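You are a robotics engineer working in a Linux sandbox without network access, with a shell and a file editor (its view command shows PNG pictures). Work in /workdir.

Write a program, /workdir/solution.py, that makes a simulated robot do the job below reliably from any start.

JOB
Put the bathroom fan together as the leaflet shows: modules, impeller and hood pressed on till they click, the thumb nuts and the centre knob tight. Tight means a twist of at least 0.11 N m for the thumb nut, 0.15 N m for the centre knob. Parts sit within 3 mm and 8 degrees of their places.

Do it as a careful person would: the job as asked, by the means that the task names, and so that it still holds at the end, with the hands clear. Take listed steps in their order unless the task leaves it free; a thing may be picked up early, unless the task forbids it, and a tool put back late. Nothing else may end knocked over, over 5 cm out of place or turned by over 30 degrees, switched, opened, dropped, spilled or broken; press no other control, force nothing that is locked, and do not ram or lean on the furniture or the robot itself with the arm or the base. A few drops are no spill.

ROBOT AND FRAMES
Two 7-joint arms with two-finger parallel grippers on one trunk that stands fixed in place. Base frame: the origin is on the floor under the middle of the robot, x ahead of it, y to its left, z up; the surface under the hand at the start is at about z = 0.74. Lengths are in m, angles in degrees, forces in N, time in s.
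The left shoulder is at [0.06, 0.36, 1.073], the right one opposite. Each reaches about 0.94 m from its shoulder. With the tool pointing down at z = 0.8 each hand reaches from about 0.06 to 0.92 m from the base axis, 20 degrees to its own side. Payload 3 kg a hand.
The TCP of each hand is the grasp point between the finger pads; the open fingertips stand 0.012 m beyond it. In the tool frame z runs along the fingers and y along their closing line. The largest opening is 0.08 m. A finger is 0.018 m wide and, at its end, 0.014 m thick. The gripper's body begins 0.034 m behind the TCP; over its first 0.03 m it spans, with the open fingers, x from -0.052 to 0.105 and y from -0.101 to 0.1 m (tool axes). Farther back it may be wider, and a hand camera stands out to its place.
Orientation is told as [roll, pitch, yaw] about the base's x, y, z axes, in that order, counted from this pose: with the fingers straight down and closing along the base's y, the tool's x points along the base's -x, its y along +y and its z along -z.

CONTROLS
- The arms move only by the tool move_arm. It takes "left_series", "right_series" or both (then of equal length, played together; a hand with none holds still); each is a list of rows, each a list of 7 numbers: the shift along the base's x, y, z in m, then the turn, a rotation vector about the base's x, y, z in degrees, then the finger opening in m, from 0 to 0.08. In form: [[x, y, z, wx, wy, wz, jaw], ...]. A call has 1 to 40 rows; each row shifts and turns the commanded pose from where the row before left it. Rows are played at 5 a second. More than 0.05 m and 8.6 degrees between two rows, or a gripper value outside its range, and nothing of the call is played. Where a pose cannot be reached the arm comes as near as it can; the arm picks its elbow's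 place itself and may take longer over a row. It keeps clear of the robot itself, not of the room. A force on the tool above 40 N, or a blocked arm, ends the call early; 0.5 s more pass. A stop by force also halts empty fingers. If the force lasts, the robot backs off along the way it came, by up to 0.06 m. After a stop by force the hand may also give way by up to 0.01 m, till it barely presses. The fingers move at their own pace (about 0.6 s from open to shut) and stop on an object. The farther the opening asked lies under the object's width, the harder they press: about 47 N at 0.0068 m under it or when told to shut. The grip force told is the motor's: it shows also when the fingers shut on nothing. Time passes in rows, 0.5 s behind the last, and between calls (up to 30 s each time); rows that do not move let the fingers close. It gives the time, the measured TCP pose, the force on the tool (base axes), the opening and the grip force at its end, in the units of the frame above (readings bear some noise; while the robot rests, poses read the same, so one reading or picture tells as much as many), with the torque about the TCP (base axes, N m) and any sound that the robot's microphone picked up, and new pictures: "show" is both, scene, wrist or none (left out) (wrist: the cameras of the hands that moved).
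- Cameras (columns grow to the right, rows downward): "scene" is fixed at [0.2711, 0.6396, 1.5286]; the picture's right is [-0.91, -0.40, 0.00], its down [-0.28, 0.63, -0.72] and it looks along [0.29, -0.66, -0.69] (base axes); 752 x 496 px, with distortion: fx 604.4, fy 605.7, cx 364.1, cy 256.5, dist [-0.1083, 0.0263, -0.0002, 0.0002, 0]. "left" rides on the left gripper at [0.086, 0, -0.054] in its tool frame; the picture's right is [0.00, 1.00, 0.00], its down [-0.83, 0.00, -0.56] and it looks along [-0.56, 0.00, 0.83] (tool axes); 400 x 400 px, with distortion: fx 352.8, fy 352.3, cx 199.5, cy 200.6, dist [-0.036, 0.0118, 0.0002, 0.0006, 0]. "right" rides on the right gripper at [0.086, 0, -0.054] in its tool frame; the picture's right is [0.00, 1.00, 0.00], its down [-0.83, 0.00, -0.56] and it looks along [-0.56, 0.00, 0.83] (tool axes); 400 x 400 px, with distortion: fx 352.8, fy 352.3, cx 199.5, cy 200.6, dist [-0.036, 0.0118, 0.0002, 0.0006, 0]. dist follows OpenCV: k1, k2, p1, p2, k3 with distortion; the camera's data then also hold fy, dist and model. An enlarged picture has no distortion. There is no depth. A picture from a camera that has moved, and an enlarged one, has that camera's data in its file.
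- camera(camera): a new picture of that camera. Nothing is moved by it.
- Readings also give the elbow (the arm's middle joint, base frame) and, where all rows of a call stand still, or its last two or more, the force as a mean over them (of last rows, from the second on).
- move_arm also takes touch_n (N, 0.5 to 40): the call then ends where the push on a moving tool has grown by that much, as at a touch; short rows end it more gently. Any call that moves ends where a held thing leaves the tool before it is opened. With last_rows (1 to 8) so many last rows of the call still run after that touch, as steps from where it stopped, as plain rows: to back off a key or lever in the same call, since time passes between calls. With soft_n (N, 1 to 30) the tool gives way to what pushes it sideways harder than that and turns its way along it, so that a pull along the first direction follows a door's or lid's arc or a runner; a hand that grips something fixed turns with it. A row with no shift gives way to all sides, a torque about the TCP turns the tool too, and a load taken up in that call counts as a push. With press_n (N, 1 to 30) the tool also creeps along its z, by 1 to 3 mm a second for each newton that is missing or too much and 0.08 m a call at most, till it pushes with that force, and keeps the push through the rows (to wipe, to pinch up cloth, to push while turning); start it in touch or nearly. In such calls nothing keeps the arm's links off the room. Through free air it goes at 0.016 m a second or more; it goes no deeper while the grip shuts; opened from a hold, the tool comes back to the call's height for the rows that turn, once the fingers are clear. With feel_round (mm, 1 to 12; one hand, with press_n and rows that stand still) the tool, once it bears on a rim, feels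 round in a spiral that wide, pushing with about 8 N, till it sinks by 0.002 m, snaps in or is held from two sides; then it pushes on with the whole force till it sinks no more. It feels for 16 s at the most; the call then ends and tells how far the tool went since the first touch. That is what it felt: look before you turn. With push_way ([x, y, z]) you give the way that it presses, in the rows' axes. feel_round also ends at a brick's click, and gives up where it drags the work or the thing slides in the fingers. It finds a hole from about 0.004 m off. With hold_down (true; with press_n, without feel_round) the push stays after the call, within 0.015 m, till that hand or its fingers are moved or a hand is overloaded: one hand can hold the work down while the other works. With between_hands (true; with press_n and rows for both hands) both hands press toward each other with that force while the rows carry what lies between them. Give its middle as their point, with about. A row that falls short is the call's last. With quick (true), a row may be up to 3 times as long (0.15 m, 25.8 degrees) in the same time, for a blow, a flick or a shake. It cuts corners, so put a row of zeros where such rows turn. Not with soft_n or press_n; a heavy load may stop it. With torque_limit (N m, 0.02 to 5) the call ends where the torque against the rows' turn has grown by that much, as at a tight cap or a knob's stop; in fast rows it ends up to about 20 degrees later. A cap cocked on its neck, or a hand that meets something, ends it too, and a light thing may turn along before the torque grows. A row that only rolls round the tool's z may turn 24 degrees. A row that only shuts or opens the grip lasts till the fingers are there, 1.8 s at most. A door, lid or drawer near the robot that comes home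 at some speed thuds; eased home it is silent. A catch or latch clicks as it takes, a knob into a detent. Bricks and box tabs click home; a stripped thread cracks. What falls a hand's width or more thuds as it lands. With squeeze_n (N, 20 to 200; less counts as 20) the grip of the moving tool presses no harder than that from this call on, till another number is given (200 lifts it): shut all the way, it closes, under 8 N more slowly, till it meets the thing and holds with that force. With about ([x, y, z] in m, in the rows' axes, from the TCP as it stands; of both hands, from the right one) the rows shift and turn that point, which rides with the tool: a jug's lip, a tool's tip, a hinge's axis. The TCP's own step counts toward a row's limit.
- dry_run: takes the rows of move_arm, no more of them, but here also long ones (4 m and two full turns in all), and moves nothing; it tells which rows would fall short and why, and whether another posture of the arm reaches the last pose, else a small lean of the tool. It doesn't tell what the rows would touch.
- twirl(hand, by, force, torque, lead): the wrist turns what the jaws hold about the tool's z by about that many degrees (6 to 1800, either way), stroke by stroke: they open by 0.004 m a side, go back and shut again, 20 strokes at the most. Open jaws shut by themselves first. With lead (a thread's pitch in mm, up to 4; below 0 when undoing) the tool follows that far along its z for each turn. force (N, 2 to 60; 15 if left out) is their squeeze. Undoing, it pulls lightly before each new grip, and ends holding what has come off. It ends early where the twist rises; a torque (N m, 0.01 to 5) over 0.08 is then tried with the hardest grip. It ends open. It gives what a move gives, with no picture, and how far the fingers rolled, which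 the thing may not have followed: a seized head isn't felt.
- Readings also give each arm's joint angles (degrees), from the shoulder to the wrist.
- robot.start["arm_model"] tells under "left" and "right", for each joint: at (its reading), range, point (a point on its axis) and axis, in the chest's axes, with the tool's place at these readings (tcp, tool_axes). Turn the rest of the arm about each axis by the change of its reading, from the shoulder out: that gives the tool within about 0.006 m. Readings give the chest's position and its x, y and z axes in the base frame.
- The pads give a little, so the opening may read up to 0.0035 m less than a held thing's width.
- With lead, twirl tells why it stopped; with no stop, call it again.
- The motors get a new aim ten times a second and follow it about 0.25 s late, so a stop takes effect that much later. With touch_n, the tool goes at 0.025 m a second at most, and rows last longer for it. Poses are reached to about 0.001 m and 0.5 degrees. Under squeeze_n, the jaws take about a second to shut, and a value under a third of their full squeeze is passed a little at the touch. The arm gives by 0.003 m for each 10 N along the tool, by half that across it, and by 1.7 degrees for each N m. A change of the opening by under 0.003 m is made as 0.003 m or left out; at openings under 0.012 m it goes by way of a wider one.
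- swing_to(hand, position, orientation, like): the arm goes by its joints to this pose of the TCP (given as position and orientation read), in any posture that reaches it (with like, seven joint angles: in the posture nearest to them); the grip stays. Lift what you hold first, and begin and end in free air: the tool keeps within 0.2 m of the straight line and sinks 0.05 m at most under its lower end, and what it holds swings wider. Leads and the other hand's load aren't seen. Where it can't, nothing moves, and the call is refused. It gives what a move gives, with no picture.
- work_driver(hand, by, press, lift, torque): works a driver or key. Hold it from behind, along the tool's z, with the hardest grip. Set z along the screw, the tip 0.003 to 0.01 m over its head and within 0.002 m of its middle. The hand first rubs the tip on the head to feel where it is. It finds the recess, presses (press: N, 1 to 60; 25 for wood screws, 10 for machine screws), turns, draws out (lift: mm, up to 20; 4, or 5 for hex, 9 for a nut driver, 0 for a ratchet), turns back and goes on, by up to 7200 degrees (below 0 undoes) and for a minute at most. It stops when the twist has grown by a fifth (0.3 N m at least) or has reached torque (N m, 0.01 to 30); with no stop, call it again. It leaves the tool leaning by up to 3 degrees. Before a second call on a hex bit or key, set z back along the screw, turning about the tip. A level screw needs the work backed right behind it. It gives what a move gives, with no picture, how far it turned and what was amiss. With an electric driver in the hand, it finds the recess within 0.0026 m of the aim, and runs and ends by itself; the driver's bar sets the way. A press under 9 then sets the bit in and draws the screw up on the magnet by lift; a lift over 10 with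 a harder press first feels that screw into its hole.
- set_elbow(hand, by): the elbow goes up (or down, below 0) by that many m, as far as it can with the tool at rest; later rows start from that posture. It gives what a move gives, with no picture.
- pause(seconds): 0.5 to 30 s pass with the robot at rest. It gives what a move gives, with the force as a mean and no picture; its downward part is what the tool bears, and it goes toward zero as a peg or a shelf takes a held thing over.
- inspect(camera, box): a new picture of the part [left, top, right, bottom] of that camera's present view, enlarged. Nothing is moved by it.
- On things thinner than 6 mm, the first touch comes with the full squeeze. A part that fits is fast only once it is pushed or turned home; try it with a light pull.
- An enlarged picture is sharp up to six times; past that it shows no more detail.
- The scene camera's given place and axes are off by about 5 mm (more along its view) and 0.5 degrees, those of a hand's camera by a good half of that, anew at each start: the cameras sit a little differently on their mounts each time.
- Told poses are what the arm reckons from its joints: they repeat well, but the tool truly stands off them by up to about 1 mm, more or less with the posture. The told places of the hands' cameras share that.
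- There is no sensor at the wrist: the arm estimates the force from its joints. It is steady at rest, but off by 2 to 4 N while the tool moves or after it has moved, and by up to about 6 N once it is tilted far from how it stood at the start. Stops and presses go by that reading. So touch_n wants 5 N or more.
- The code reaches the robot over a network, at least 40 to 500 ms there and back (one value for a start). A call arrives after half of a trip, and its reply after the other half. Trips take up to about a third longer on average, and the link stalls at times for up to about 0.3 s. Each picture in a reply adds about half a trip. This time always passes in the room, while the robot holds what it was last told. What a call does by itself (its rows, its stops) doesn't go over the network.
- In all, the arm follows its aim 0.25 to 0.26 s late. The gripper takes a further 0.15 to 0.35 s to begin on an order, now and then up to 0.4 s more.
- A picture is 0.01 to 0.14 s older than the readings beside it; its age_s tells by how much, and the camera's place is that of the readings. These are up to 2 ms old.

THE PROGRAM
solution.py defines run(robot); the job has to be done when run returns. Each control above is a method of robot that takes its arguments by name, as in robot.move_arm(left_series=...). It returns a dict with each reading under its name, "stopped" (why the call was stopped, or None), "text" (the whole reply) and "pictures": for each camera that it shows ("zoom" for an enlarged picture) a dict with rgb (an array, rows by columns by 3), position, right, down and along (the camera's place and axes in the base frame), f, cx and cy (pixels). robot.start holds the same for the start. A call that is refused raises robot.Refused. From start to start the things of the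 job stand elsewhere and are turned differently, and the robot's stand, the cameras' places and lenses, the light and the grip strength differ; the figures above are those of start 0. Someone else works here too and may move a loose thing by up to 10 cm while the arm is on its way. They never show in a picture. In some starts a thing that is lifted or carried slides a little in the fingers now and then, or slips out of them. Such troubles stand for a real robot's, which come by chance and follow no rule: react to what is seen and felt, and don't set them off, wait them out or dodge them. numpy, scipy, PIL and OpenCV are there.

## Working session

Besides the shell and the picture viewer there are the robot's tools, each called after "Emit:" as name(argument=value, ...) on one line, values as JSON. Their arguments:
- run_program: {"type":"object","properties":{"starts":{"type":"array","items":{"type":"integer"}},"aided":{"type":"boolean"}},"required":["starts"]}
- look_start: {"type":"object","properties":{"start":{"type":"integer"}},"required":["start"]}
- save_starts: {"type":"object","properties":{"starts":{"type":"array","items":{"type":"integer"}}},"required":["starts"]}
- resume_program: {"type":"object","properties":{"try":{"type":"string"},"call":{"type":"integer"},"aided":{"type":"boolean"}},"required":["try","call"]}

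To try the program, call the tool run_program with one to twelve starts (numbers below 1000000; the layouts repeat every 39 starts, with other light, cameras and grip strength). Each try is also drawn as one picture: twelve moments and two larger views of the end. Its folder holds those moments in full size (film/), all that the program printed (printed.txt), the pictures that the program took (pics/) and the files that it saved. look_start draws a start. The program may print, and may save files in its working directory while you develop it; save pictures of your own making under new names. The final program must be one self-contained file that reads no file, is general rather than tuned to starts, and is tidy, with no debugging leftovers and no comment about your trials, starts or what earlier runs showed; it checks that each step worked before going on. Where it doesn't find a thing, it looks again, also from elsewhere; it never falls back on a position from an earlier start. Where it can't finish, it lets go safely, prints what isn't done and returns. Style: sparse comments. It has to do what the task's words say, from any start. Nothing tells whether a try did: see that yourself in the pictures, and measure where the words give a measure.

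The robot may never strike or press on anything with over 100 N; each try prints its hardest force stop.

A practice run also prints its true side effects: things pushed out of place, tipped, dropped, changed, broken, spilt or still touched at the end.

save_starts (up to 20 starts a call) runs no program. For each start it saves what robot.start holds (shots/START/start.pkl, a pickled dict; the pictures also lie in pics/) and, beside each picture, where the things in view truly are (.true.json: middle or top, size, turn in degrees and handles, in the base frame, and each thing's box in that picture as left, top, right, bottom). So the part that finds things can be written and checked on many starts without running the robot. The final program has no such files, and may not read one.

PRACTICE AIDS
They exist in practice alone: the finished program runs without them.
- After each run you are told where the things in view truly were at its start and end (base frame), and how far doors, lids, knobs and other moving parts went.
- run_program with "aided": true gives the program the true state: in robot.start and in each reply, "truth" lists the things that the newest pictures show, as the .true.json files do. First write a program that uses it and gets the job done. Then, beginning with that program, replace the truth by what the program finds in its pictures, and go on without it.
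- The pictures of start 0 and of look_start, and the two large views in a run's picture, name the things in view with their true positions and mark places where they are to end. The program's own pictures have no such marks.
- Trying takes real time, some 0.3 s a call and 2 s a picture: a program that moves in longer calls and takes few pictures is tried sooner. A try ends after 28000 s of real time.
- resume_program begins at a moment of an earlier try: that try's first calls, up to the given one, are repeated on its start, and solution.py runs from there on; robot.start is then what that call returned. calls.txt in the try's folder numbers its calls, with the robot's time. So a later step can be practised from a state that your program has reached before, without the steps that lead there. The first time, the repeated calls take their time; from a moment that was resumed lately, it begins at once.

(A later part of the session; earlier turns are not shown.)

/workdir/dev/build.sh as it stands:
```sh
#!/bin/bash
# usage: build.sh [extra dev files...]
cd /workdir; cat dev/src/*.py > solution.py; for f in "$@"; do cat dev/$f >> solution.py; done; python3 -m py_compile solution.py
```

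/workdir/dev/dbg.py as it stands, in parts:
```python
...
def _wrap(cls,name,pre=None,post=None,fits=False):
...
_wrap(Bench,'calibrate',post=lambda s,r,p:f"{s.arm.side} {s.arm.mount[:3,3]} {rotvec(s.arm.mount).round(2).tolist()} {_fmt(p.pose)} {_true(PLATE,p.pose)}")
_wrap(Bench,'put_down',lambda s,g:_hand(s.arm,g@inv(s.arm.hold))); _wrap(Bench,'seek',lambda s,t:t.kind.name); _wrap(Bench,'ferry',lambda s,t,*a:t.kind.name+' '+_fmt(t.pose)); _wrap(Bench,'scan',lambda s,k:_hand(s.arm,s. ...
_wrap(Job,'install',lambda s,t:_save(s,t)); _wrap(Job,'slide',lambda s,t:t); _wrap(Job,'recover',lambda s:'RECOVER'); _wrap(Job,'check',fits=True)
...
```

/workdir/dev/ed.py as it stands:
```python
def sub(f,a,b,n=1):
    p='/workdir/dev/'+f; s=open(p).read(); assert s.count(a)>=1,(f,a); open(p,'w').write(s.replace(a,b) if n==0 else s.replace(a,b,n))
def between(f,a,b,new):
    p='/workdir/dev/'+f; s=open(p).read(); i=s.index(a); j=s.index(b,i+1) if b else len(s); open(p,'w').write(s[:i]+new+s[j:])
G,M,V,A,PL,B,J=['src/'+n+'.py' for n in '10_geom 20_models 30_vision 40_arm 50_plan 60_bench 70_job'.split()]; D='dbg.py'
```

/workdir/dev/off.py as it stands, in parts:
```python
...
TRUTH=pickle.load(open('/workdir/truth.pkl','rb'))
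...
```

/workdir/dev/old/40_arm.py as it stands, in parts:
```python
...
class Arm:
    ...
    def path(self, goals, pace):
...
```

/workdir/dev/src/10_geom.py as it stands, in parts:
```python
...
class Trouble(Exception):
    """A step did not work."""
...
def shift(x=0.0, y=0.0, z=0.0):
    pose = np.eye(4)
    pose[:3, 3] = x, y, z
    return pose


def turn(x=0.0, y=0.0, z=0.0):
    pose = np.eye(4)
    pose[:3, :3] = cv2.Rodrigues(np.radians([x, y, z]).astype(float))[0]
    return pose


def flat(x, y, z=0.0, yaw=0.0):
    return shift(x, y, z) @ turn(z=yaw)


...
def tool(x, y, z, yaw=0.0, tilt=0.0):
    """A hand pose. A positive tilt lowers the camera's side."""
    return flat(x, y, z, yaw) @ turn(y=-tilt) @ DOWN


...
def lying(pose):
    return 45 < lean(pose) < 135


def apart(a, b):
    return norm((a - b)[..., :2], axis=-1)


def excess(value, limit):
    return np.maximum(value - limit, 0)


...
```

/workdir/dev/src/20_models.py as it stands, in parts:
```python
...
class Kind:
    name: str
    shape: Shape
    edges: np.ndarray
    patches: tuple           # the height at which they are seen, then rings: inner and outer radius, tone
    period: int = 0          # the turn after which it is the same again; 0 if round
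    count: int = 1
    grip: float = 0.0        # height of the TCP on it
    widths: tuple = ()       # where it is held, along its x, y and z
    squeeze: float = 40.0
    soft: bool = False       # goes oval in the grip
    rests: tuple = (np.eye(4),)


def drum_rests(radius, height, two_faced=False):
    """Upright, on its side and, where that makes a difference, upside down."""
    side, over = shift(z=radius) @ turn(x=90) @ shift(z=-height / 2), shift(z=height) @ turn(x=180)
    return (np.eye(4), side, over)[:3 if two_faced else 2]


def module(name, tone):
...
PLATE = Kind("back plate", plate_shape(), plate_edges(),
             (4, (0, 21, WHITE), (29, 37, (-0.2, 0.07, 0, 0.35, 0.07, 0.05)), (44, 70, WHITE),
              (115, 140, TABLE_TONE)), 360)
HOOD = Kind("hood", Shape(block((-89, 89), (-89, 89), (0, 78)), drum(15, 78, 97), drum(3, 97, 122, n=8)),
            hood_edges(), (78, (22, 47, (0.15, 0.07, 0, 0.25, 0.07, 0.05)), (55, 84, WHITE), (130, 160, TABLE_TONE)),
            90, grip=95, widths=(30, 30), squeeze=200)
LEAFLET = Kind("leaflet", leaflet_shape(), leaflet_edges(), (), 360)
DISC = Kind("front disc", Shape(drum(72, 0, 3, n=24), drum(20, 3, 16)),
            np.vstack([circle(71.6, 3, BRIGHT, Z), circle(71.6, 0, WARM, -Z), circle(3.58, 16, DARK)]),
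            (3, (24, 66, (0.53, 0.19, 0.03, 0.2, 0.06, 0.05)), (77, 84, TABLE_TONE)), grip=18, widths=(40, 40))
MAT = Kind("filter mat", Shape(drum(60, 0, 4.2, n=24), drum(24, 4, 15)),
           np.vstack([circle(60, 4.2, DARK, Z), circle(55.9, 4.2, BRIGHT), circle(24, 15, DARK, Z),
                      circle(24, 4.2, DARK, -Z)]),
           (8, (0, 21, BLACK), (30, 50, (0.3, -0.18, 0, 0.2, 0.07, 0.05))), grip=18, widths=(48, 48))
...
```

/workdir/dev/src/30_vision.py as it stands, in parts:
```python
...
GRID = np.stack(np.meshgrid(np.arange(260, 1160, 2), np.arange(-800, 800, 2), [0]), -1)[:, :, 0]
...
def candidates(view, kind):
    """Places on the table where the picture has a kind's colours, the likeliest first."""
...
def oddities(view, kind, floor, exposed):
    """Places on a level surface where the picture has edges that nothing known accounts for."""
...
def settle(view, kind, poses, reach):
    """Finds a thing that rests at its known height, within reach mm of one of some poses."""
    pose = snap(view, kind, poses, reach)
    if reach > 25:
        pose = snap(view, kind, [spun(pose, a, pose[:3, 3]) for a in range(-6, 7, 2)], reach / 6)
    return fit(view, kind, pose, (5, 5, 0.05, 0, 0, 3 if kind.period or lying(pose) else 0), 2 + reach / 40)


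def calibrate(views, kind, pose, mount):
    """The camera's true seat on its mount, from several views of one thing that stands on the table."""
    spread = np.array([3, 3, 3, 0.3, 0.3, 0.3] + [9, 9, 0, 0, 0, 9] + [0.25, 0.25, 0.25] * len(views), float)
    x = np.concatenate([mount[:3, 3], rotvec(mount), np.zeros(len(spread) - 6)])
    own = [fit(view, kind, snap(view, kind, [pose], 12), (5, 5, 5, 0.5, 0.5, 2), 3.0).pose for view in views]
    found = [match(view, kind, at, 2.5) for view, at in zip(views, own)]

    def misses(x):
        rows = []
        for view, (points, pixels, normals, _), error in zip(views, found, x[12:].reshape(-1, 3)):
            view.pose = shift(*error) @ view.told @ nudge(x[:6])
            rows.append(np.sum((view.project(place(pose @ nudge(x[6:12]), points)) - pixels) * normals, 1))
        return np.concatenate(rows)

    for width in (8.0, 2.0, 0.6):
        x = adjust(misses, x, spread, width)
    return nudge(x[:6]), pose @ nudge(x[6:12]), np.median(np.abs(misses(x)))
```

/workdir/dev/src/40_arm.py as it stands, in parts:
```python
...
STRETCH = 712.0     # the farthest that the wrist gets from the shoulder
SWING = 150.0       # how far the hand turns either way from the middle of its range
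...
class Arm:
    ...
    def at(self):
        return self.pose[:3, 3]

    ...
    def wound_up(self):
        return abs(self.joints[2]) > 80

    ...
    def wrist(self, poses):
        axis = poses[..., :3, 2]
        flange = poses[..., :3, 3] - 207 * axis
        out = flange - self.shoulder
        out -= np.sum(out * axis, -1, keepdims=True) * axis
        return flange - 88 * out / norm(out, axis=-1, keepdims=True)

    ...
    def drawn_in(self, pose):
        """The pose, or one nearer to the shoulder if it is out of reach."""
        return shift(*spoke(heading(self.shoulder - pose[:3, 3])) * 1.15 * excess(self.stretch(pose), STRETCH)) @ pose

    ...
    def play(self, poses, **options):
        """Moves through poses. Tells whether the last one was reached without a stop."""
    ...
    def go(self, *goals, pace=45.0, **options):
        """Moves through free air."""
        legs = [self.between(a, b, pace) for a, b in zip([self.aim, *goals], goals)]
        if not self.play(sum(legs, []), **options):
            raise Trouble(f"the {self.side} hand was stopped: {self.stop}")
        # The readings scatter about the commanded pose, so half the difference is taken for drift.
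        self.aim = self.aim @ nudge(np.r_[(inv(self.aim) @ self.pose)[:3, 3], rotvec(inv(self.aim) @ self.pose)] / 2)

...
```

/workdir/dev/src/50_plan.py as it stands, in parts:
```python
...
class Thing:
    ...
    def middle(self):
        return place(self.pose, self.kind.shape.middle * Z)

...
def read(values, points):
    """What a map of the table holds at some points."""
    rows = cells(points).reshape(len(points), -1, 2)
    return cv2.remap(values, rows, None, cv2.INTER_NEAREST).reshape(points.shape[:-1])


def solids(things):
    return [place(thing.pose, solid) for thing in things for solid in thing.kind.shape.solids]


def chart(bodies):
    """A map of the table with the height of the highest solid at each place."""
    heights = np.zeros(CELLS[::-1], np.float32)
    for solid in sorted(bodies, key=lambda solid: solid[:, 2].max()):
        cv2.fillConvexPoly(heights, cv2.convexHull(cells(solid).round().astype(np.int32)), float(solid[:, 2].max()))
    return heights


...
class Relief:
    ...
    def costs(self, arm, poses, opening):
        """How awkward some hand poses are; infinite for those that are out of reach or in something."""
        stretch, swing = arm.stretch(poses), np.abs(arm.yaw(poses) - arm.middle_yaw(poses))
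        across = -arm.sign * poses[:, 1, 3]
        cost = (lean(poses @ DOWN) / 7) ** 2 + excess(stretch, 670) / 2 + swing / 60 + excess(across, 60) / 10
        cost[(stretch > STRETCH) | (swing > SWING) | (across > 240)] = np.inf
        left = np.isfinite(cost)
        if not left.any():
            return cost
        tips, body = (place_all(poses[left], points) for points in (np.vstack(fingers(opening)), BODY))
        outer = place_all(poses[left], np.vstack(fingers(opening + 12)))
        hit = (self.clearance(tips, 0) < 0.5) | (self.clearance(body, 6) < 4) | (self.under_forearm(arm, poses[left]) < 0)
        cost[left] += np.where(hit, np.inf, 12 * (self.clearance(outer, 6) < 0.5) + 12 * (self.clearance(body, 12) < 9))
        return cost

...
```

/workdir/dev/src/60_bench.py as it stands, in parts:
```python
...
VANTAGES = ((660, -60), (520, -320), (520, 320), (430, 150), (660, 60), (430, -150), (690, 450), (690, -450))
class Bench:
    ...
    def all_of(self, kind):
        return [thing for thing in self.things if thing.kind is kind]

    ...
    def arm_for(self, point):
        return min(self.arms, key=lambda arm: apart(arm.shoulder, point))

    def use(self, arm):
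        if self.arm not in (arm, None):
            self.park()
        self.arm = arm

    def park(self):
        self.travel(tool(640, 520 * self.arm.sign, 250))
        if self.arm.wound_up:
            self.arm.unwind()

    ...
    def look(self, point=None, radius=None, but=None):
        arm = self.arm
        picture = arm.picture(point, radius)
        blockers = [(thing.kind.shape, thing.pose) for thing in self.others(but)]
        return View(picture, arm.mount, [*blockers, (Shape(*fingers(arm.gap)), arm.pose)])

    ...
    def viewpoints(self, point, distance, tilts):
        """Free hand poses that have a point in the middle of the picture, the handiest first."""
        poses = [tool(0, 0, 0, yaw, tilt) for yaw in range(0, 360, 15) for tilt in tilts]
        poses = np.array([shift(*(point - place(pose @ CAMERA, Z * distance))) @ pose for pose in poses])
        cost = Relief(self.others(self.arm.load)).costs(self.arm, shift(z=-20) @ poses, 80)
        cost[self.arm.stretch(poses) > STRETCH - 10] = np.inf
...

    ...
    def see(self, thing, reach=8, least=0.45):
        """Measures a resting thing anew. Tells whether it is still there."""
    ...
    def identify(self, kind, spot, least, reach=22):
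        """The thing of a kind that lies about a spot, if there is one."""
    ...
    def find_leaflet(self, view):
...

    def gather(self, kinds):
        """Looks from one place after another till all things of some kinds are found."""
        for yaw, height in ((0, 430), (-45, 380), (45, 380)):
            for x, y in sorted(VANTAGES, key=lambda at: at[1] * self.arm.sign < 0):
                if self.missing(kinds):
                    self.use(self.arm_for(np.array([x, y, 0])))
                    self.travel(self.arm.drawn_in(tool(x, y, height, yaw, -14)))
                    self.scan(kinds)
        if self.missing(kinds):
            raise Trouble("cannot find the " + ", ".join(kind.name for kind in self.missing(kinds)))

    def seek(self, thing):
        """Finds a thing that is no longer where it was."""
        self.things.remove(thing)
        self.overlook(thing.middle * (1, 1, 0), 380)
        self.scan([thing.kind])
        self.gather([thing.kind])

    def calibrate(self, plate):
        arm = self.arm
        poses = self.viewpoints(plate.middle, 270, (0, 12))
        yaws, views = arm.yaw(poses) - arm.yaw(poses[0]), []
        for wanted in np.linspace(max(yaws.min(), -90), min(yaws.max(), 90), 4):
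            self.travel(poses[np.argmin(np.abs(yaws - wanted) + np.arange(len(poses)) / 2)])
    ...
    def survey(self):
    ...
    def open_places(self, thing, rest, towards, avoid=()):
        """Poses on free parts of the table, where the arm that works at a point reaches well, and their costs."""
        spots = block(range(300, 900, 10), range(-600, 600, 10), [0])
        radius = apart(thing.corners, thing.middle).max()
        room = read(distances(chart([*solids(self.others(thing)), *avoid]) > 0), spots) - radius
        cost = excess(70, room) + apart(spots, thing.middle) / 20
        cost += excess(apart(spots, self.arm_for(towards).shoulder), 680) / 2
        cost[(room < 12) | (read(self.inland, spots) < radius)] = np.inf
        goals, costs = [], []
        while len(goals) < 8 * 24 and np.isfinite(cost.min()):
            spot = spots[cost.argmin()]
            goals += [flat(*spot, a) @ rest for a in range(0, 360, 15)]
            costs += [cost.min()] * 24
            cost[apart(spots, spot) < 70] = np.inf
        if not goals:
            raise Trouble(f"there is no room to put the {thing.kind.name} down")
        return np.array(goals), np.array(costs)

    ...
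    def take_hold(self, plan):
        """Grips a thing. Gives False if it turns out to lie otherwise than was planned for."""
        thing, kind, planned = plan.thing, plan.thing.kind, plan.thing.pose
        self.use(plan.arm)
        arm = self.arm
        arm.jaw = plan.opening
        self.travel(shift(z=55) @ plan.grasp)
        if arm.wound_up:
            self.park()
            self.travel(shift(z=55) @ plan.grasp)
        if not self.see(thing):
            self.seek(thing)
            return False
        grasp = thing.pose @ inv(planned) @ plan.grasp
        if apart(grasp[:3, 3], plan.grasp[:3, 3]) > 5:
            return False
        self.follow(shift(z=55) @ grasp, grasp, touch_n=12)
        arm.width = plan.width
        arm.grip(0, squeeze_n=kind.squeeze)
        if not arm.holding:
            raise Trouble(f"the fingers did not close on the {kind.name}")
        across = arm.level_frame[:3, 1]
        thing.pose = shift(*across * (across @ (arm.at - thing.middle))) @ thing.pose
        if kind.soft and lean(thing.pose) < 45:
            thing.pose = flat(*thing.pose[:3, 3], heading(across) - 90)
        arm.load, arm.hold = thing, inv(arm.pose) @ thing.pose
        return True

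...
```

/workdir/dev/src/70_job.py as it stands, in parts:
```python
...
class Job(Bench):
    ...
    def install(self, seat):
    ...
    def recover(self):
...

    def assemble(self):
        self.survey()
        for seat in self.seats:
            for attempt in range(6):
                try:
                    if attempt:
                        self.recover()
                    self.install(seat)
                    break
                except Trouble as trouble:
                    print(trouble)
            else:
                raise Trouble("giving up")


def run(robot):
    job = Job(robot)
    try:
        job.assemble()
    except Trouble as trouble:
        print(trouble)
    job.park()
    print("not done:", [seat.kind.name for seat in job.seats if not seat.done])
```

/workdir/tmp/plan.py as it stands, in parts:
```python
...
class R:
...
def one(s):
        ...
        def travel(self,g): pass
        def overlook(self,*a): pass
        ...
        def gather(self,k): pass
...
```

```bash
cd /workdir; diff dev/old/src_037/20_models.py dev/src/20_models.py; grep -n "def identify" -A32 dev/old/src_037/60_bench.py; python3 - <<'E'
import pickle
d=pickle.load(open('shots/0/start.pkl','rb'))
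print(d['arm_model']['left'])
E
```

```text
18c18
< def circle(radius, z, colour, face=None, at=(0, 0), angles=None, inward=False):
---
> def circle(radius, z, colour, face=None, at=(0, 0), angles=None, inward=False, facing=Z):
23c23
<         return samples(points, tangent, -out if inward else out, Z, Z, colour)
---
>         return samples(points, tangent, -out if inward else out, facing, facing, colour)
158a159,164
> def drum_rests(radius, height, two_faced=False):
>     """Upright, on its side and, where that makes a difference, upside down."""
>     side, over = shift(z=radius) @ turn(x=90) @ shift(z=-height / 2), shift(z=height) @ turn(x=180)
>     return (np.eye(4), side, over)[:3 if two_faced else 2]
> 
> 
189c195,196
<                  (22, (0, 9, (-0.15, 1.0, 0, 0.4, 0.4, 0.08)), (28, 34, TABLE_TONE)), grip=34, widths=(20, 20, 34))
---
>                  (22, (0, 9, (-0.15, 1.0, 0, 0.4, 0.4, 0.08)), (28, 34, TABLE_TONE)), grip=34, widths=(20, 20, 34),
>                  rests=drum_rests(10, 34, True))
192c199,200
<            (9, (0, 8, (-0.06, 0.8, 0.22, 0.4, 0.3, 0.08)), (16, 21, TABLE_TONE)), count=3, grip=14, widths=(20, 20, 12))
---
>            (9, (0, 8, (-0.06, 0.8, 0.22, 0.4, 0.3, 0.08)), (16, 21, TABLE_TONE)), count=3, grip=14, widths=(20, 20, 12),
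>            rests=drum_rests(10, 12))
195c203
<             squeeze=20, soft=True)
---
>             squeeze=20, soft=True, rests=drum_rests(8, 10))
197,198c205,207
<             np.vstack([circle(12.5, 14.6, BRIGHT), circle(12.7, 0.3, ANY, -Z, angles=range(0, 360, 15))]),
<             (15, (0, 10, STEEL), (19, 24, TABLE_TONE)), grip=16, widths=(26, 26))
---
>             np.vstack([circle(12.5, 14.6, BRIGHT), circle(12.7, 0.3, ANY, -Z, angles=range(0, 360, 15)),
>                        circle(12.6, 0, ANY, facing=-Z), circle(2.7, 0, DARK, facing=-Z, angles=range(0, 360, 15))]),
>             (15, (0, 10, STEEL), (19, 24, TABLE_TONE)), grip=16, widths=(26, 26, 17), rests=drum_rests(13, 17.5, True))
94:    def identify(self, kind, spot, reach=22):
95-        """The thing of a kind that lies about a spot, if there is one."""
96-        view = self.look(spot + kind.shape.middle * Z, kind.shape.radius + reach)
97-        fits = []
98-        for rest in kind.rests:
99-            period = kind.period if lean(rest) < 45 else 360
100-            for sector in np.array_split(np.arange(0, period or 1, 7.5), 4 if period == 360 else 1):
101-                fits.append(settle(view, kind, [flat(*spot, a) @ rest for a in sector], reach))
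102-        best = max(fits, key=lambda found: found.support * found.seen / (found.seen + 10))
103-        return Thing(kind, best.pose) if best.support > 0.5 and best.seen > 0.08 * len(kind.edges) else None
104-
105-    def missing(self, kinds):
106-        return [kind for kind in kinds if len(self.all_of(kind)) < kind.count]
107-
108-    def scan(self, kinds):
109-        view = self.look()
110-        for kind in self.missing(kinds):
111-            if kind is LEAFLET:
112-                self.find_leaflet(view)
113-                continue
114-            for spot in candidates(view, kind, kind.count + 1):
115-                thing = self.missing([kind]) and self.identify(kind, spot)
116-                if thing and not read(chart(solids(self.things)), thing.middle[None])[0]:
117-                    self.things.append(thing)
118-                    view.blockers.append((kind.shape, thing.pose))
119-
120-    def find_leaflet(self, view):
121-        for plate in self.all_of(PLATE):
122-            if abs(self.arm.at[1]) < 100:
123-                found = settle(view, LEAFLET, [flat(*plate.middle[:2] + (290, 0), 0, a) for a in range(-24, 25, 6)], 170)
124-                if found.support > 0.55:
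125-                    self.things.append(Thing(LEAFLET, found.pose))
126-
{'at': [34.99, -12.43, 6.56, 136.11, 1.7, 56.25, 40.47], 'range': [[-164.0, 164.0], [-99.0, 99.0], [-164.0, 164.0], [6.0, 174.0], [-164.0, 164.0], [-33.0, 179.0], [-209.0, 119.0]], 'point': [[0.06, 0.36, 0.0], [0.06, 0.36, 0.0], [0.0043, 0.399, 0.3086], [0.0644, 0.3454, 0.3262], [0.3406, 0.1066, 0.1815], [0.3406, 0.1066, 0.1815], [0.4076, 0.0495, 0.0745]], 'axis': [[0.0, 0.0, -1.0], [0.5735, 0.8192, 0.0], [0.1764, -0.1235, -0.9766], [0.6612, 0.7498, 0.0246], [-0.6326, 0.5396, 0.5555], [0.6489, 0.7609, 0.0], [0.0, 0.0001, 1.0]], 'slides': [False, False, False, False, False, False, False], 'tcp': [0.4076, 0.0495, -0.0255], 'tool_axes': [[-1.0, -0.0002, 0.0], [-0.0002, 1.0, 0.0], [0.0, -0.0001, -1.0]]}
```

```bash
cd /workdir; sed -n 44,62p runs/040_start12/log.txt | cut -c1-220; grep -n "out of reach" runs/040_start12/calls.txt | head -3 | cut -c1-900; sed -n 78,84p runs/040_start12/calls.txt | cut -c1-400; sed -n 108,128p runs/040_start8/log.txt | cut -c1-220; ls runs/040_start12 | head -20
```

```text
 129.1 #69     identify centre knob 0.42/12 [382.2  42.4  13. ] y-84 l90 err[-101.   463.7    4. ] tilt0
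 129.1 #70     identify centre knob 1.00/12 [343.9  92.8  13. ] y-84 l90 err[-139.4  514.1    4. ] tilt0
 129.1 #70  take_hold False
 129.1 #71  TEST believes [343.9  92.8  13. ] y-84 l90 [ 476. -422.    9.] tilt 0
 129.1 #71  ferry centre knob [343.9  92.8  13. ] y-84 l90
 129.1 #71   take_hold centre knob l[329.2  91.3  21.5] y-174 t33 cost 71
 141.1 #73    see centre knob 0.40/85 [344.6  83.2  13. ] y-89 l90 err[-138.7  505.     4. ] tilt0
 141.1 #73    seek centre knob
 146.8 #74     scan l[304.2 215.3 259.5] y-75 t0
 146.8 #76      identify centre knob 0.77/13 [ 357.2 -209.9   13. ] y-79 l90 err[-125.9  210.7    4. ] tilt0
 146.8 #76   take_hold False
 146.8 #77  TEST believes [ 357.2 -209.9   13. ] y-79 l90 [ 476. -422.    9.] tilt 0
 146.8 #77  ferry centre knob [ 357.2 -209.9   13. ] y-79 l90
 146.8 #77   take_hold centre knob r[ 342.7 -212.7   21.5] y191 t33 cost 68
 163.1 #80    see centre knob 0.12/85 [ 350.7 -203.6   13. ] y-86 l90 err[-132.5  217.9    4. ] tilt0
 163.1 #80    seek centre knob
 168.2 #81       > ['right hand out of reach, approached as far as the arm can: row 12 (row 12: joint 5, 6 at its end (1 is at the shoulder); short by ']
 168.2 #81     !! seek the right hand was stopped: out of reach
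 168.2 #81    !! take_hold the right hand was stopped: out of reach
78 154.4 s move_arm
79 163.1 s move_arm
80 163.4 s inspect
81 168.2 s move_arm
82 169.7 s move_arm
83 170.8 s move_arm
84 172.5 s move_arm
 189.6 #125  TEST failed capacitor side no plan for the test
 189.6 #125  recover RECOVER
 193.1 #127  take_hold centre knob r[ 437.9 -145.5   18.5] y45 t0 cost 3
 197.4 #129   see centre knob 0.19/85 [ 431. -155.   13.] y138 l90 err[-222.2  398.4    4. ] tilt0
 197.4 #129   seek centre knob
 200.9 #130    scan r[ 370.  -261.3  260.2] y60 t0
 200.9 #132     identify centre knob 0.31/84 [ 287.6 -270.5   13. ] y-134 l90 err[-375.6  282.5    4. ] tilt0
 200.9 #133     identify centre knob 0.64/11 [ 297.6 -250.9   13. ] y85 l90 err[-353.2  296.5    4. ] tilt0
 200.9 #133  take_hold False
 200.9 #133  take_hold centre knob r[ 281.3 -251.4   21.2] y-1 t26 cost 44
 207.3 #135   see centre knob 0.07/59 [ 287.6 -254.1   13. ] y-85 l90 err[-377.7  293.3    4. ] tilt0
 207.3 #135   seek centre knob
 210.5 #136      > ['right hand out of reach, approached as far as the arm can: row 6 (row 6: joint 2, 4 at its end (1 is at the shoulder); short by 0.']
 210.5 #136    !! seek the right hand was stopped: out of reach
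 210.5 #136   !! take_hold the right hand was stopped: out of reach
 210.5 #136  TEST failed centre knob over the right hand was stopped: out of reach
 210.5 #136  recover RECOVER
 212.6 #138     > ["right hand out of reach, approached as far as the arm can: row 2 (row 2: the arm would meet the robot's body; short by 0.006 m and"]
 212.6 #138   !! recover the right hand was stopped: out of reach
 212.6 #138  take_hold rubber bush l[526.6 339.5  13.5] y-50 t0 cost 3
 217.5 #139   unwind J[-127.4  -61.    91.4  107.7   62.4   80.5  -52.6]
calls.txt
film
film.png
log.txt
pics
printed.txt
solution.py
x_0004_identify_plate.jpg
x_0005_find_leaflet_leaflet.jpg
x_0005_identify_hood.jpg
x_0026_identify_disc.jpg
x_0027_identify_disc.jpg
x_0028_identify_impeller.jpg
x_0029_identify_module.jpg
x_0030_identify_module.jpg
x_0031_identify_capacitor.jpg
x_0032_identify_nut.jpg
x_0033_identify_nut.jpg
x_0034_identify_bush.jpg
x_0035_identify_bush.jpg
```

```bash
cd /workdir; cat tmp/plan.py | head -80; cat dev/off.py; ls tmp | head -100
```

```text
exec(open('/workdir/dev/off.py').read())
from multiprocessing import Pool
class R:
    start=pickle.load(open('/workdir/shots/0/start.pkl','rb'))
def one(s):
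    log=[]; t0=time.time()
    class J(Job):
        def travel(self,g): pass
        def overlook(self,*a): pass
        def locate(self): return True
        def gather(self,k): pass
        def take_hold(self,p):
            self.use(p.arm); self.arm.load=p.thing; self.arm.hold=inv(p.grasp)@p.thing.pose; self.last=p; return True
        def d(self,p): return f"{p.thing.kind.name.split()[-1][:3] if 'mod' not in p.thing.kind.name else p.thing.kind.name[:3]}{p.arm.side[0].upper()}{lean(p.grasp@DOWN):.0f}/{p.cost:.0f}"
        def put_down(self,g): self.arm.load.pose=g; self.arm.load=None; log.append('['+self.d(self.last)+']')
        def slide(self,st):
            p=self.plan_slide(st); log.append(f'SLIDE{st[:2].astype(int)}{p.cost:.0f}'); self.move_fan(shift(*st))
        def insert(self,seat,spin):
            self.arm.load.pose=self.goal(seat)@spin; self.arm.load=None
            if self.last.cost>25: log.append(self.d(self.last))
        def check(self,*a): pass
        def screw(self,s): pass
    j=J(R); j.arm=j.arms[0]
    j.things=[Thing(BYNAME[tname(t)],tpose(t)) for t in TRUTH[s] if 'leaf' not in t['name']]
    if s==13: j.things.append(Thing(MOTOR,flat(600,400)))
    P=j.plate.pose
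    j.things.append(Thing(LEAFLET,flat(P[0,3]+300,P[1,3])))
    if any((read(Relief([j.things[-1]]).wide[6],t.outline)>0).any() for t in j.things[:-1]): j.things[-1].pose=shift(60)@j.things[-1].pose
    j.inland=distances(chart([np.vstack([t.corners for t in j.things])])==0)
    for seat in j.seats:
        try: j.install(seat)
        except Exception as e: log.append('FAIL '+seat.kind.name+' '+repr(e)); seat.done=True
    return f"{s} {time.time()-t0:.0f}s "+' '.join(log)
for l in Pool(os.cpu_count()).map(one,[int(a) for a in sys.argv[1:]] or range(39)): print(l)
import sys,glob,json,pickle,os,time
import numpy as np, cv2
np.set_printoptions(suppress=True,precision=2,linewidth=200)
for f in sorted(glob.glob('/workdir/dev/src/*.py')): exec(compile(open(f).read(),f,'exec'))
BYNAME={k.name:k for k in KINDS}
def loadpic(png):
    p=json.load(open(png[:-4]+'.json')); p['rgb']=cv2.imread(png)[...,::-1].copy(); return p
def fmt(p): return f"{np.round(p[:3,3],2)} yaw {heading(p[:3,0]):.2f} lean {lean(p):.2f}"
def overlay(view,kind=None,pose=None,k=1):
    im=cv2.resize(view.image.clip(0,255).astype(np.uint8),None,fx=k,fy=k,interpolation=cv2.INTER_CUBIC)
    if kind is not None:
        for u in visible(view,kind,pose)[1]: cv2.circle(im,tuple(((u+.5)*k*16-8).astype(int)),14,(255,0,0),-1,cv2.LINE_AA,4)
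    return im[...,::-1]
def sheet(ims,cols,name='/workdir/tmp/m.png'):
    ims=list(ims); ims+=[ims[0]*0]*(-len(ims)%cols); cv2.imwrite(name,np.vstack([np.hstack(ims[i:i+cols]) for i in range(0,len(ims),cols)]))
def fingers0(gap): return Shape(*[(c+Y*gap/2)*(1,s,1) for s in(1,-1) for c in (block((-11,11),(-1.5,16.5),(-7,14)),block((-12.5,12.5),(5,28),(-35,-5)))])
def mkview(d,pose=None,gap=80):
    v=View.__new__(View); v.__dict__.update(d); v.rgb=cv2.imdecode(d['rgb'],1); v.image=cv2.GaussianBlur(v.rgb.astype(np.float32),(0,0),0.8); v.blockers=[(fingers0(gap),pose)] if pose is not None else []; return v
def survey(s):
    out=pickle.load(open(glob.glob(f'/workdir/runs/*_start{s}/survey.pkl')[-1],'rb'))
    for r in out: r['wide']=mkview(r['wide'],r['pose']); r['zooms']=[(t,mkview(z,r['pose'])) for t,z in r['zooms']]
    return out
TRUTH=pickle.load(open('/workdir/truth.pkl','rb'))
def tname(t): return t['name'].replace('fan ','')
def tpose(t):
    c=np.array(t['centre'])*1000; P=flat(c[0],c[1],0,t['yaw'])
    if 'motor' in t['name']: P=P@shift(y=-14)
    if 'module' in t['name']: P=P@shift(z=11)@turn(x=90)@shift(z=-18)
    return P
a.png
a.py
b.png
b.py
bushes.py
c.png
cal.pkl
hold.py
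hold2.py
knob.py
lay.py
m.png
m_all.png
maps.png
maps.py
odd.py
oval.py
p.py
p_bush.png
p_cap.png
p_disc.png
p_hood.png
p_hum.png
p_imp.png
p_knob.png
p_mat.png
p_motor.png
p_nut.png
p_timer.png
plan.py
prof.py
q1.pkl
q2.pkl
q4.pkl
q6.pkl
slides.py
```

```bash
cd /workdir; cp -r dev/src dev/old/src_040; python3 - <<'E'
exec(open('/workdir/dev/ed.py').read())
sub(M,'''    rests: tuple = (np.eye(4),)


def drum_rests(radius, height, two_faced=False):
    """Upright, on its side and, where that makes a difference, upside down."""
    side, over = shift(z=radius) @ turn(x=90) @ shift(z=-height / 2), shift(z=height) @ turn(x=180)
    return (np.eye(4), side, over)[:3 if two_faced else 2]
''','''    rests: tuple = (np.eye(4),)
    falls: tuple = ()        # further ways in which it may lie after a fall


def drum_falls(radius, height, two_faced=False):
    """On its side and, where that makes a difference, upside down."""
    side, over = shift(z=radius) @ turn(x=90) @ shift(z=-height / 2), shift(z=height) @ turn(x=180)
    return (side, over) if two_faced else (side,)
''')
sub(M,'rests=drum_rests','falls=drum_falls',0)
between(B,'    def identify(','    def find_leaflet','''    def identify(self, kind, spot, rests, reach=22):
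        """The thing of a kind that lies about a spot, if there is one."""
        view = self.look(spot + kind.shape.middle * Z, kind.shape.radius + reach)
        fits = []
        for rest in rests:
            period = 360 if lying(rest) else kind.period
            for sector in np.array_split(np.arange(0, period or 1, 7.5), 4 if period == 360 else 1):
                fits.append(settle(view, kind, [flat(*spot, a) @ rest for a in sector], reach))
        best = max(fits, key=lambda found: found.support * found.seen / (found.seen + 10))
        thing = Thing(kind, best.pose)
        free = read(chart(solids(self.things)), thing.middle[None])[0] < spot[2] + 1
        return thing if free and best.support > 0.5 and best.seen > max(20, 0.08 * len(kind.edges)) else None

    def missing(self, kinds):
        return [kind for kind in kinds if len(self.all_of(kind)) < kind.count]

    def scan(self, kinds):
        view = self.look()
        for kind in self.missing(kinds):
            if kind is LEAFLET:
                self.find_leaflet(view)
                continue
            for spot in candidates(view, kind):
                if self.missing([kind]) and (thing := self.identify(kind, spot, kind.rests)):
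                    self.things.append(thing)
                    view.blockers.append((kind.shape, thing.pose))

    def rummage(self, kind):
        """Looks for a thing that may have fallen, on anything and any way up."""
        view, heights = self.look(), read(chart(solids(self.things)), GRID)
        spots = candidates(view, kind) + oddities(view, kind, 0, heights == 0)
        for top in (solids([thing])[0] for thing in self.things if thing.kind in (PLATE, HOOD, MAT, DISC)):
            spots += oddities(view, kind, top[:, 2].max(), (read(chart([top]), GRID) == heights) & (heights > 0))
        for thing in [thing for spot in spots if (thing := self.identify(kind, spot, kind.rests + kind.falls))]:
            poses = self.viewpoints(thing.middle, 200, (0, 15))[:12]
            if len(poses):
                self.travel(poses[np.argmax(np.abs(self.arm.yaw(poses) - self.arm.yaw(self.arm.pose)))])
                if self.see(thing, 8, 0.65):
                    return self.things.append(thing)

''')
between(B,'    def gather(','    def calibrate','''    def gather(self, kinds):
        """Looks from one place after another till all things of some kinds are found."""
        for yaw, height in ((0, 430), (-45, 380), (45, 380)):
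            for x, y in sorted(VANTAGES, key=lambda at: at[1] * self.arm.sign < 0):
                if self.missing(kinds):
                    self.use(self.arm_for(np.array([x, y, 0])))
                    self.travel(self.arm.drawn_in(tool(x, y, height, yaw, -14)))
                    self.scan(kinds)
                if yaw and self.inland is not None and self.missing(kinds):
                    self.rummage(self.missing(kinds)[0])
        if self.missing(kinds):
            raise Trouble("cannot find the " + ", ".join(kind.name for kind in self.missing(kinds)))

    def seek(self, thing):
        """Finds a thing that is no longer where it was."""
        self.things.remove(thing)
        self.overlook(thing.middle * (1, 1, 0), 380)
        self.scan([thing.kind])
        if self.missing([thing.kind]):
            self.rummage(thing.kind)
        self.gather([thing.kind])

''')
sub(A,'''        legs = [self.between(a, b, pace) for a, b in zip([self.aim, *goals], goals)]
        if not self.play(sum(legs, []), **options):
            raise Trouble(f"the {self.side} hand was stopped: {self.stop}")
''','''        path = sum((self.between(a, b, pace) for a, b in zip([self.aim, *goals], goals)), [self.aim])
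        if not self.play(path[1:], **options):
            trouble = Trouble(f"the {self.side} hand was stopped: {self.stop}")
            if self.stop == "out of reach":
                near = np.argmin([norm((pose - self.pose) * (100, 100, 100, 1)) for pose in path])
                self.play(self.between(self.pose, path[near]) + path[near::-1])
            raise trouble
''')
sub(A,"return abs(self.joints[2]) > 80","return abs(self.joints[2]) > 80 or abs(self.joints[4]) > 110")
sub(PL,'''        cost[(stretch > STRETCH) | (swing > SWING) | (across > 240)] = np.inf''','''        cramp = 300 - apart(arm.wrist(poses), arm.shoulder)
        cost += excess(cramp, 0) / 2
        cost[(stretch > STRETCH) | (swing > SWING) | (across > 240) | (cramp > 70)] = np.inf''')
sub(B,'''        if not arm.holding:
            raise Trouble(f"the fingers did not close on the {kind.name}")
        across =''','''        if not arm.holding:
            self.shunned.append(grasp)
            raise Trouble(f"the fingers did not close on the {kind.name}")
        across =''')
between(J,'    def assemble(',None,'''    def assemble(self):
        self.survey()
        for seat in self.seats:
            for attempt in range(6):
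                try:
                    if attempt:
                        self.recover()
                    self.install(seat)
                    break
                except Trouble as trouble:
                    print(trouble)
            else:
                raise Trouble("giving up")


def run(robot):
    job = Job(robot)
    try:
        job.assemble()
    except Trouble as trouble:
        print(trouble)
    with suppress(Trouble):
        job.park()
    print("not done:", [seat.kind.name for seat in job.seats if not seat.done])
''')
sub(D,"_wrap(Bench,'scan',","_wrap(Bench,'rummage',lambda s,k:k.name); _wrap(Bench,'scan',")
E
grep -h "identify" runs/037_start*/log.txt | awk '{for(i=1;i<=NF;i++) if($i ~ /^[01]\.[0-9][0-9]\//){split($i,a,"/"); if(a[1]>0.5) print $(i-1), a[2]}}' | sort -k1,1 -k2,2n | awk '{if($1!=p){print; p=$1}}'; time python3 tmp/plan.py
```

```text
bush 7
capacitor 102
disc 16
hood 127
impeller 72
knob 42
mat 69
module 60
motor 115
nut 32
plate 330
0 5s SLIDE[-30  20]1 [humL33/125] [timL33/114]
1 2s nutL20/38 [humL33/117] [timL33/137]
2 10s [busR0/24] [nutR0/32] SLIDE[-70  40]0 [nutL40/124] [humL52/147] [timL33/147]
3 3s SLIDE[-20  20]0 [humL33/103] [timL33/105]
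4 4s SLIDE[-40   0]0 [nutL33/83] [humL52/111] [timL33/107] knoR26/31
5 3s SLIDE[ 0 20]0 [humL52/129] [timL33/104]
6 2s [humL52/153] [timL33/106]
7 10s [busL0/14] [nutL0/47] SLIDE[-110   40]15 [humL10/56] [humL33/105] [timL0/88] [timR33/133] impL15/32
8 4s [busL33/92] nutL15/28 [humL33/133] [timL33/109]
9 3s SLIDE[30 50]0 [humL33/118] [timL33/119]
10 8s [motR15/107] SLIDE[-40  50]2 [nutL40/102] [humL0/41] [humL33/106] [timL33/117]
11 7s SLIDE[-30  30]1 [motL46/224] [motL33/175] [motL33/175] [motL33/175] [motL33/175] [motL33/175] [motL33/175] [motL33/175] FAIL motor Trouble('cannot get hold of the motor') [humL0/65] [humL33/127] [timL33/138] impL26/46 matR26/45
12 3s SLIDE[-30  40]0 [humL33/149] [timL33/105]
13 7s SLIDE[-60  10]0 [humL15/64] [humL33/103] [timL0/48] [timL33/103]
14 4s SLIDE[-40  30]1 [humL33/104] [timL33/113]
15 6s SLIDE[-20  50]0 [humR0/49] [humR33/121] [timL33/119]
16 6s SLIDE[-20  50]0 [humL0/66] [humL33/125] [timL33/139]
17 7s SLIDE[-50  30]2 [humL0/42] [humL33/101] [timL33/106]
18 3s [humL52/125] [timL33/101]
19 5s [busR0/8] SLIDE[-60  30]0 [humL52/112] [timL33/102]
20 9s SLIDE[-20  10]0 [humL0/38] [humL33/101] [timL0/41] [timL33/104]
21 3s [humL33/118] [timL33/101]
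22 13s [busL0/12] [busL0/20] SLIDE[-60  60]0 [humL0/45] [humL33/105] [timL33/106]
23 6s SLIDE[-10  30]0 [humL0/63] [humL33/123] [timR33/137]
24 7s SLIDE[-30  30]1 motR15/46 [humL33/103] [timR0/43] [timL33/106]
25 3s SLIDE[-20  40]0 [humL33/103] [timL33/103]
26 4s SLIDE[-20  20]0 [humL52/133] [timL52/172]
27 4s [motL0/92] SLIDE[10 50]2 [humL52/110] [timL52/124]
28 8s [busR0/11] SLIDE[-90  50]1 [humL33/109] [timR33/122] FAIL filter mat ValueError('min() iterable argument is empty')
29 2s SLIDE[-20  10]0 [humL33/123] [timL33/161] impL20/34
30 3s SLIDE[-80  30]0 [humL33/187] [timL33/142]
31 4s SLIDE[ 0 50]1 [humL33/104] [timL33/128] [capL33/76] impL15/29
32 3s SLIDE[-40   0]0 [busR40/116] nutL15/30 [humL33/145] [timL33/108]
33 4s [humL33/119] [timL0/41] [timL33/102]
34 4s [timL33/132] [humR33/164] SLIDE[-90  80]1 [matR26/137]
35 3s SLIDE[-80  20]0 [humL15/100] [humL33/133] [timL52/110]
36 3s SLIDE[-60  30]0 nutR20/44 [humL10/105] [humL33/148] [timL33/120]
37 3s SLIDE[-10  40]0 [humL33/105] [timL33/104]
38 8s [busR0/9] SLIDE[-60  50]1 [humL0/59] [humL33/132] [timL33/111]
real	1m46.409s
user	3m14.792s
sys	0m2.177s
```

```bash
cd /workdir; cat > tmp/p11.py <<'E'
exec(open('/workdir/dev/off.py').read())
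for t in TRUTH[11]: print(t['name'],t['centre'],t['yaw'])
E
python3 tmp/p11.py; sed -i 's/def put_down(self,g): self.arm.load.pose=g;/def put_down(self,g): V and print(fmt(self.arm.load.pose),"->",fmt(g)); self.arm.load.pose=g;/; s/^class R:/V=len(sys.argv)>1\nclass R:/' tmp/plan.py; python3 tmp/plan.py 11
```

```text
fan back plate [0.67, -0.15, 0.758] 93.0
rubber bush [0.614, 0.128, 0.745] -36.0
rubber bush [0.662, 0.201, 0.745] -58.0
rubber bush [0.689, 0.123, 0.745] 73.0
fan motor [0.901, 0.077, 0.769] 173.0
capacitor [0.686, -0.006, 0.757] 12.0
filter mat [0.88, -0.593, 0.748] -10.0
front disc [0.646, -0.396, 0.748] -180.0
thumb nut [0.804, -0.163, 0.746] 0.0
thumb nut [0.681, 0.35, 0.746] 148.0
thumb nut [0.809, -0.119, 0.746] -145.0
impeller [0.853, 0.206, 0.753] 101.0
timer module [0.681, 0.269, 0.751] -2.0
humidity module [0.701, 0.056, 0.751] -69.0
fan hood [0.828, -0.403, 0.801] -93.0
centre knob [0.659, -0.571, 0.749] 112.0
[902.71  90.9    0.  ] yaw 173.00 lean 0.00 -> [850.  20.   0.] yaw 180.00 lean 0.00
[850.  20.   0.] yaw 180.00 lean 0.00 -> [850.  20.   0.] yaw 180.00 lean 0.00
[850.  20.   0.] yaw 180.00 lean 0.00 -> [850.  20.   0.] yaw 180.00 lean 0.00
[850.  20.   0.] yaw 180.00 lean 0.00 -> [850.  20.   0.] yaw 180.00 lean 0.00
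[850.  20.   0.] yaw 180.00 lean 0.00 -> [850.  20.   0.] yaw 180.00 lean 0.00
[850.  20.   0.] yaw 180.00 lean 0.00 -> [850.  20.   0.] yaw 180.00 lean 0.00
[850.  20.   0.] yaw 180.00 lean 0.00 -> [850.  20.   0.] yaw 180.00 lean 0.00
[850.  20.   0.] yaw 180.00 lean 0.00 -> [850.  20.   0.] yaw 180.00 lean 0.00
[717.8   62.45  11.  ] yaw -69.00 lean 90.00 -> [636.8   66.45  11.  ] yaw -69.00 lean 90.00
[636.8   66.45  11.  ] yaw -69.00 lean 90.00 -> [620.  60.   0.] yaw -45.00 lean 0.00
[681.63 286.99  11.  ] yaw -2.00 lean 90.00 -> [630.  90.   0.] yaw -45.00 lean 0.00
11 6s SLIDE[-30  30]1 [motL46/224] [motL33/175] [motL33/175] [motL33/175] [motL33/175] [motL33/175] [motL33/175] [motL33/175] FAIL motor Trouble('cannot get hold of the motor') [humL0/65] [humL33/127] [timL33/138] impL26/46 matR26/45
```

Emit:
look_start(start=11)

```text
clock: 0.0
left_position: [0.4977, 0.1432, 1.0205]
left_orientation: [0.0, 0.0, 0.0]
left_wrist_force: [0.0, 0.0, 0.0]
left_wrist_torque: [0.0, 0.0, 0.0]
left_finger_gap: 0.08
left_finger_force: 0.1
left_joint angles: [20.0, -6.6, 6.2, 134.2, 0.9, 52.4, 25.7]
left_elbow: [0.0991, 0.3363, 1.396]
right_position: [0.5712, -0.3551, 1.0774]
right_orientation: [0.0, 0.0, 0.0]
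right_wrist_force: [0.0, 0.0, 0.0]
right_wrist_torque: [0.0, 0.0, 0.0]
right_finger_gap: 0.08
right_finger_force: 0.0
right_joint angles: [0.0, -6.4, 0.6, 125.0, 0.1, 61.4, 0.5]
right_elbow: [0.1071, -0.3592, 1.3959]
chest position: [-0.0001, -0.0001, 1.073]
chest axes: [[1.0, 0.0, 0.0], [0.0, 1.0, 0.0], [0.0, 0.0, 1.0]]
pictures: runs/041_start11/pics/000_scene.png, runs/041_start11/pics/000_right.png, runs/041_start11/pics/000_left.png
```

View /workdir/runs/041_start11/pics/000_scene.png

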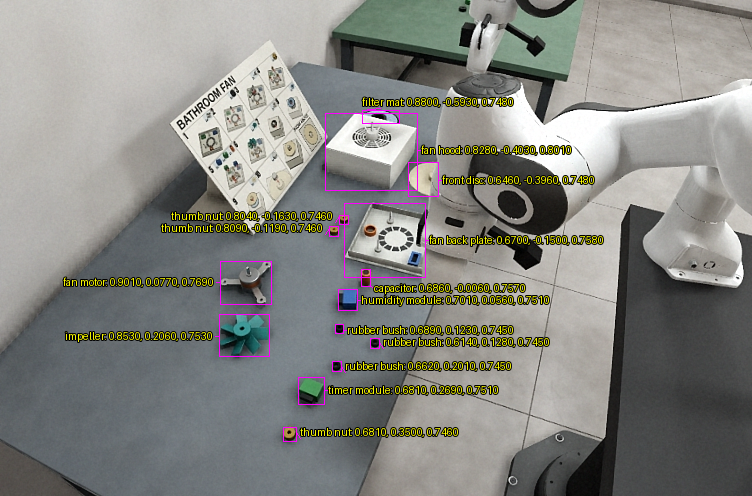

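```bash
cd /workdir; python3 - <<'E'
exec(open('/workdir/dev/ed.py').read())
sub(B,"(read(self.inland, spots) < radius)","(read(self.inland, spots) < min(radius, 25))")
E
python3 tmp/plan.py 11 2 10 24 27 34; dev/build.sh dbg.py
```

```text
[902.71  90.9    0.  ] yaw 173.00 lean 0.00 -> [640. 160.   0.] yaw -60.00 lean 0.00
[717.8   62.45  11.  ] yaw -69.00 lean 90.00 -> [634.56  80.58  11.  ] yaw -54.00 lean 90.00
[634.56  80.58  11.  ] yaw -54.00 lean 90.00 -> [620.  70.   0.] yaw -45.00 lean 0.00
[681.63 286.99  11.  ] yaw -2.00 lean 90.00 -> [620.  70.   0.] yaw -45.00 lean 0.00
[720.03  96.98   0.  ] yaw -94.00 lean 0.00 -> [ 550. -230.    0.] yaw -90.00 lean 0.00
[874.  33.   0.] yaw 51.00 lean 0.00 -> [630. 130.   0.] yaw 105.00 lean 0.00
[622.39 367.31  11.  ] yaw 25.00 lean 90.00 -> [676.87 357.73  11.  ] yaw 10.00 lean 90.00
[676.87 357.73  11.  ] yaw 10.00 lean 90.00 -> [680. 340.   0.] yaw -30.00 lean 0.00
[627.01 229.37  11.  ] yaw 92.00 lean 90.00 -> [550. 130.   0.] yaw 135.00 lean 0.00
[657.01 162.51   0.  ] yaw -88.00 lean 0.00 -> [ 480. -130.    0.] yaw -90.00 lean 0.00
[487.44 176.58  11.  ] yaw 54.00 lean 90.00 -> [510. 160.   0.] yaw 30.00 lean 0.00
[790.5  242.95  11.  ] yaw -44.00 lean 90.00 -> [520. 140.   0.] yaw 15.00 lean 0.00
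[613.42  91.19  11.  ] yaw 131.00 lean 90.00 -> [700. 190.   0.] yaw 180.00 lean 0.00
[603.96 -19.7   11.  ] yaw -16.00 lean 90.00 -> [ 550. -140.    0.] yaw 0.00 lean 0.00
[ 906. -489.    0.] yaw -109.00 lean 0.00 -> [ 550. -130.    0.] yaw -30.00 lean 0.00
[555. -66.   0.] yaw 156.00 lean 0.00 -> [ 660. -460.    0.] yaw 120.00 lean 0.00
[572.  -4.   0.] yaw -6.00 lean 0.00 -> [ 640. -540.    0.] yaw -60.00 lean 0.00
[899. 120.   0.] yaw -19.00 lean 0.00 -> [570. 140.   0.] yaw 0.00 lean 0.00
[585.61 350.66  11.  ] yaw 75.00 lean 90.00 -> [580. 160.   0.] yaw 30.00 lean 0.00
[674.86 384.98  11.  ] yaw -161.00 lean 90.00 -> [580. 160.   0.] yaw -75.00 lean 0.00
[534.67  45.01  11.  ] yaw 141.00 lean 90.00 -> [550.  60.   0.] yaw 135.00 lean 0.00
[671.98  22.14  11.  ] yaw 109.00 lean 90.00 -> [562.98  64.14  11.  ] yaw 109.00 lean 90.00
[562.98  64.14  11.  ] yaw 109.00 lean 90.00 -> [580.  70.   0.] yaw 135.00 lean 0.00
11 5s SLIDE[-30  30]1 [motL46/211] [humL0/61] [humL33/123] [timL33/134] impL15/25 matR26/45
2 10s [busR0/24] [nutR0/32] SLIDE[-70  40]0 [nutL40/124] [humL52/147] [timL33/147]
10 7s [motL5/82] SLIDE[-40  50]2 [nutL40/102] [humL0/40] [humL33/105] [timL33/117]
24 8s SLIDE[-30  30]1 motR15/46 [humL33/103] [timR0/43] [timL33/106]
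27 5s [motL0/82] SLIDE[10 50]2 [humL52/110] [timL52/124]
34 4s [timL33/132] [humR33/164] SLIDE[-90  80]1 [matR26/132]
```

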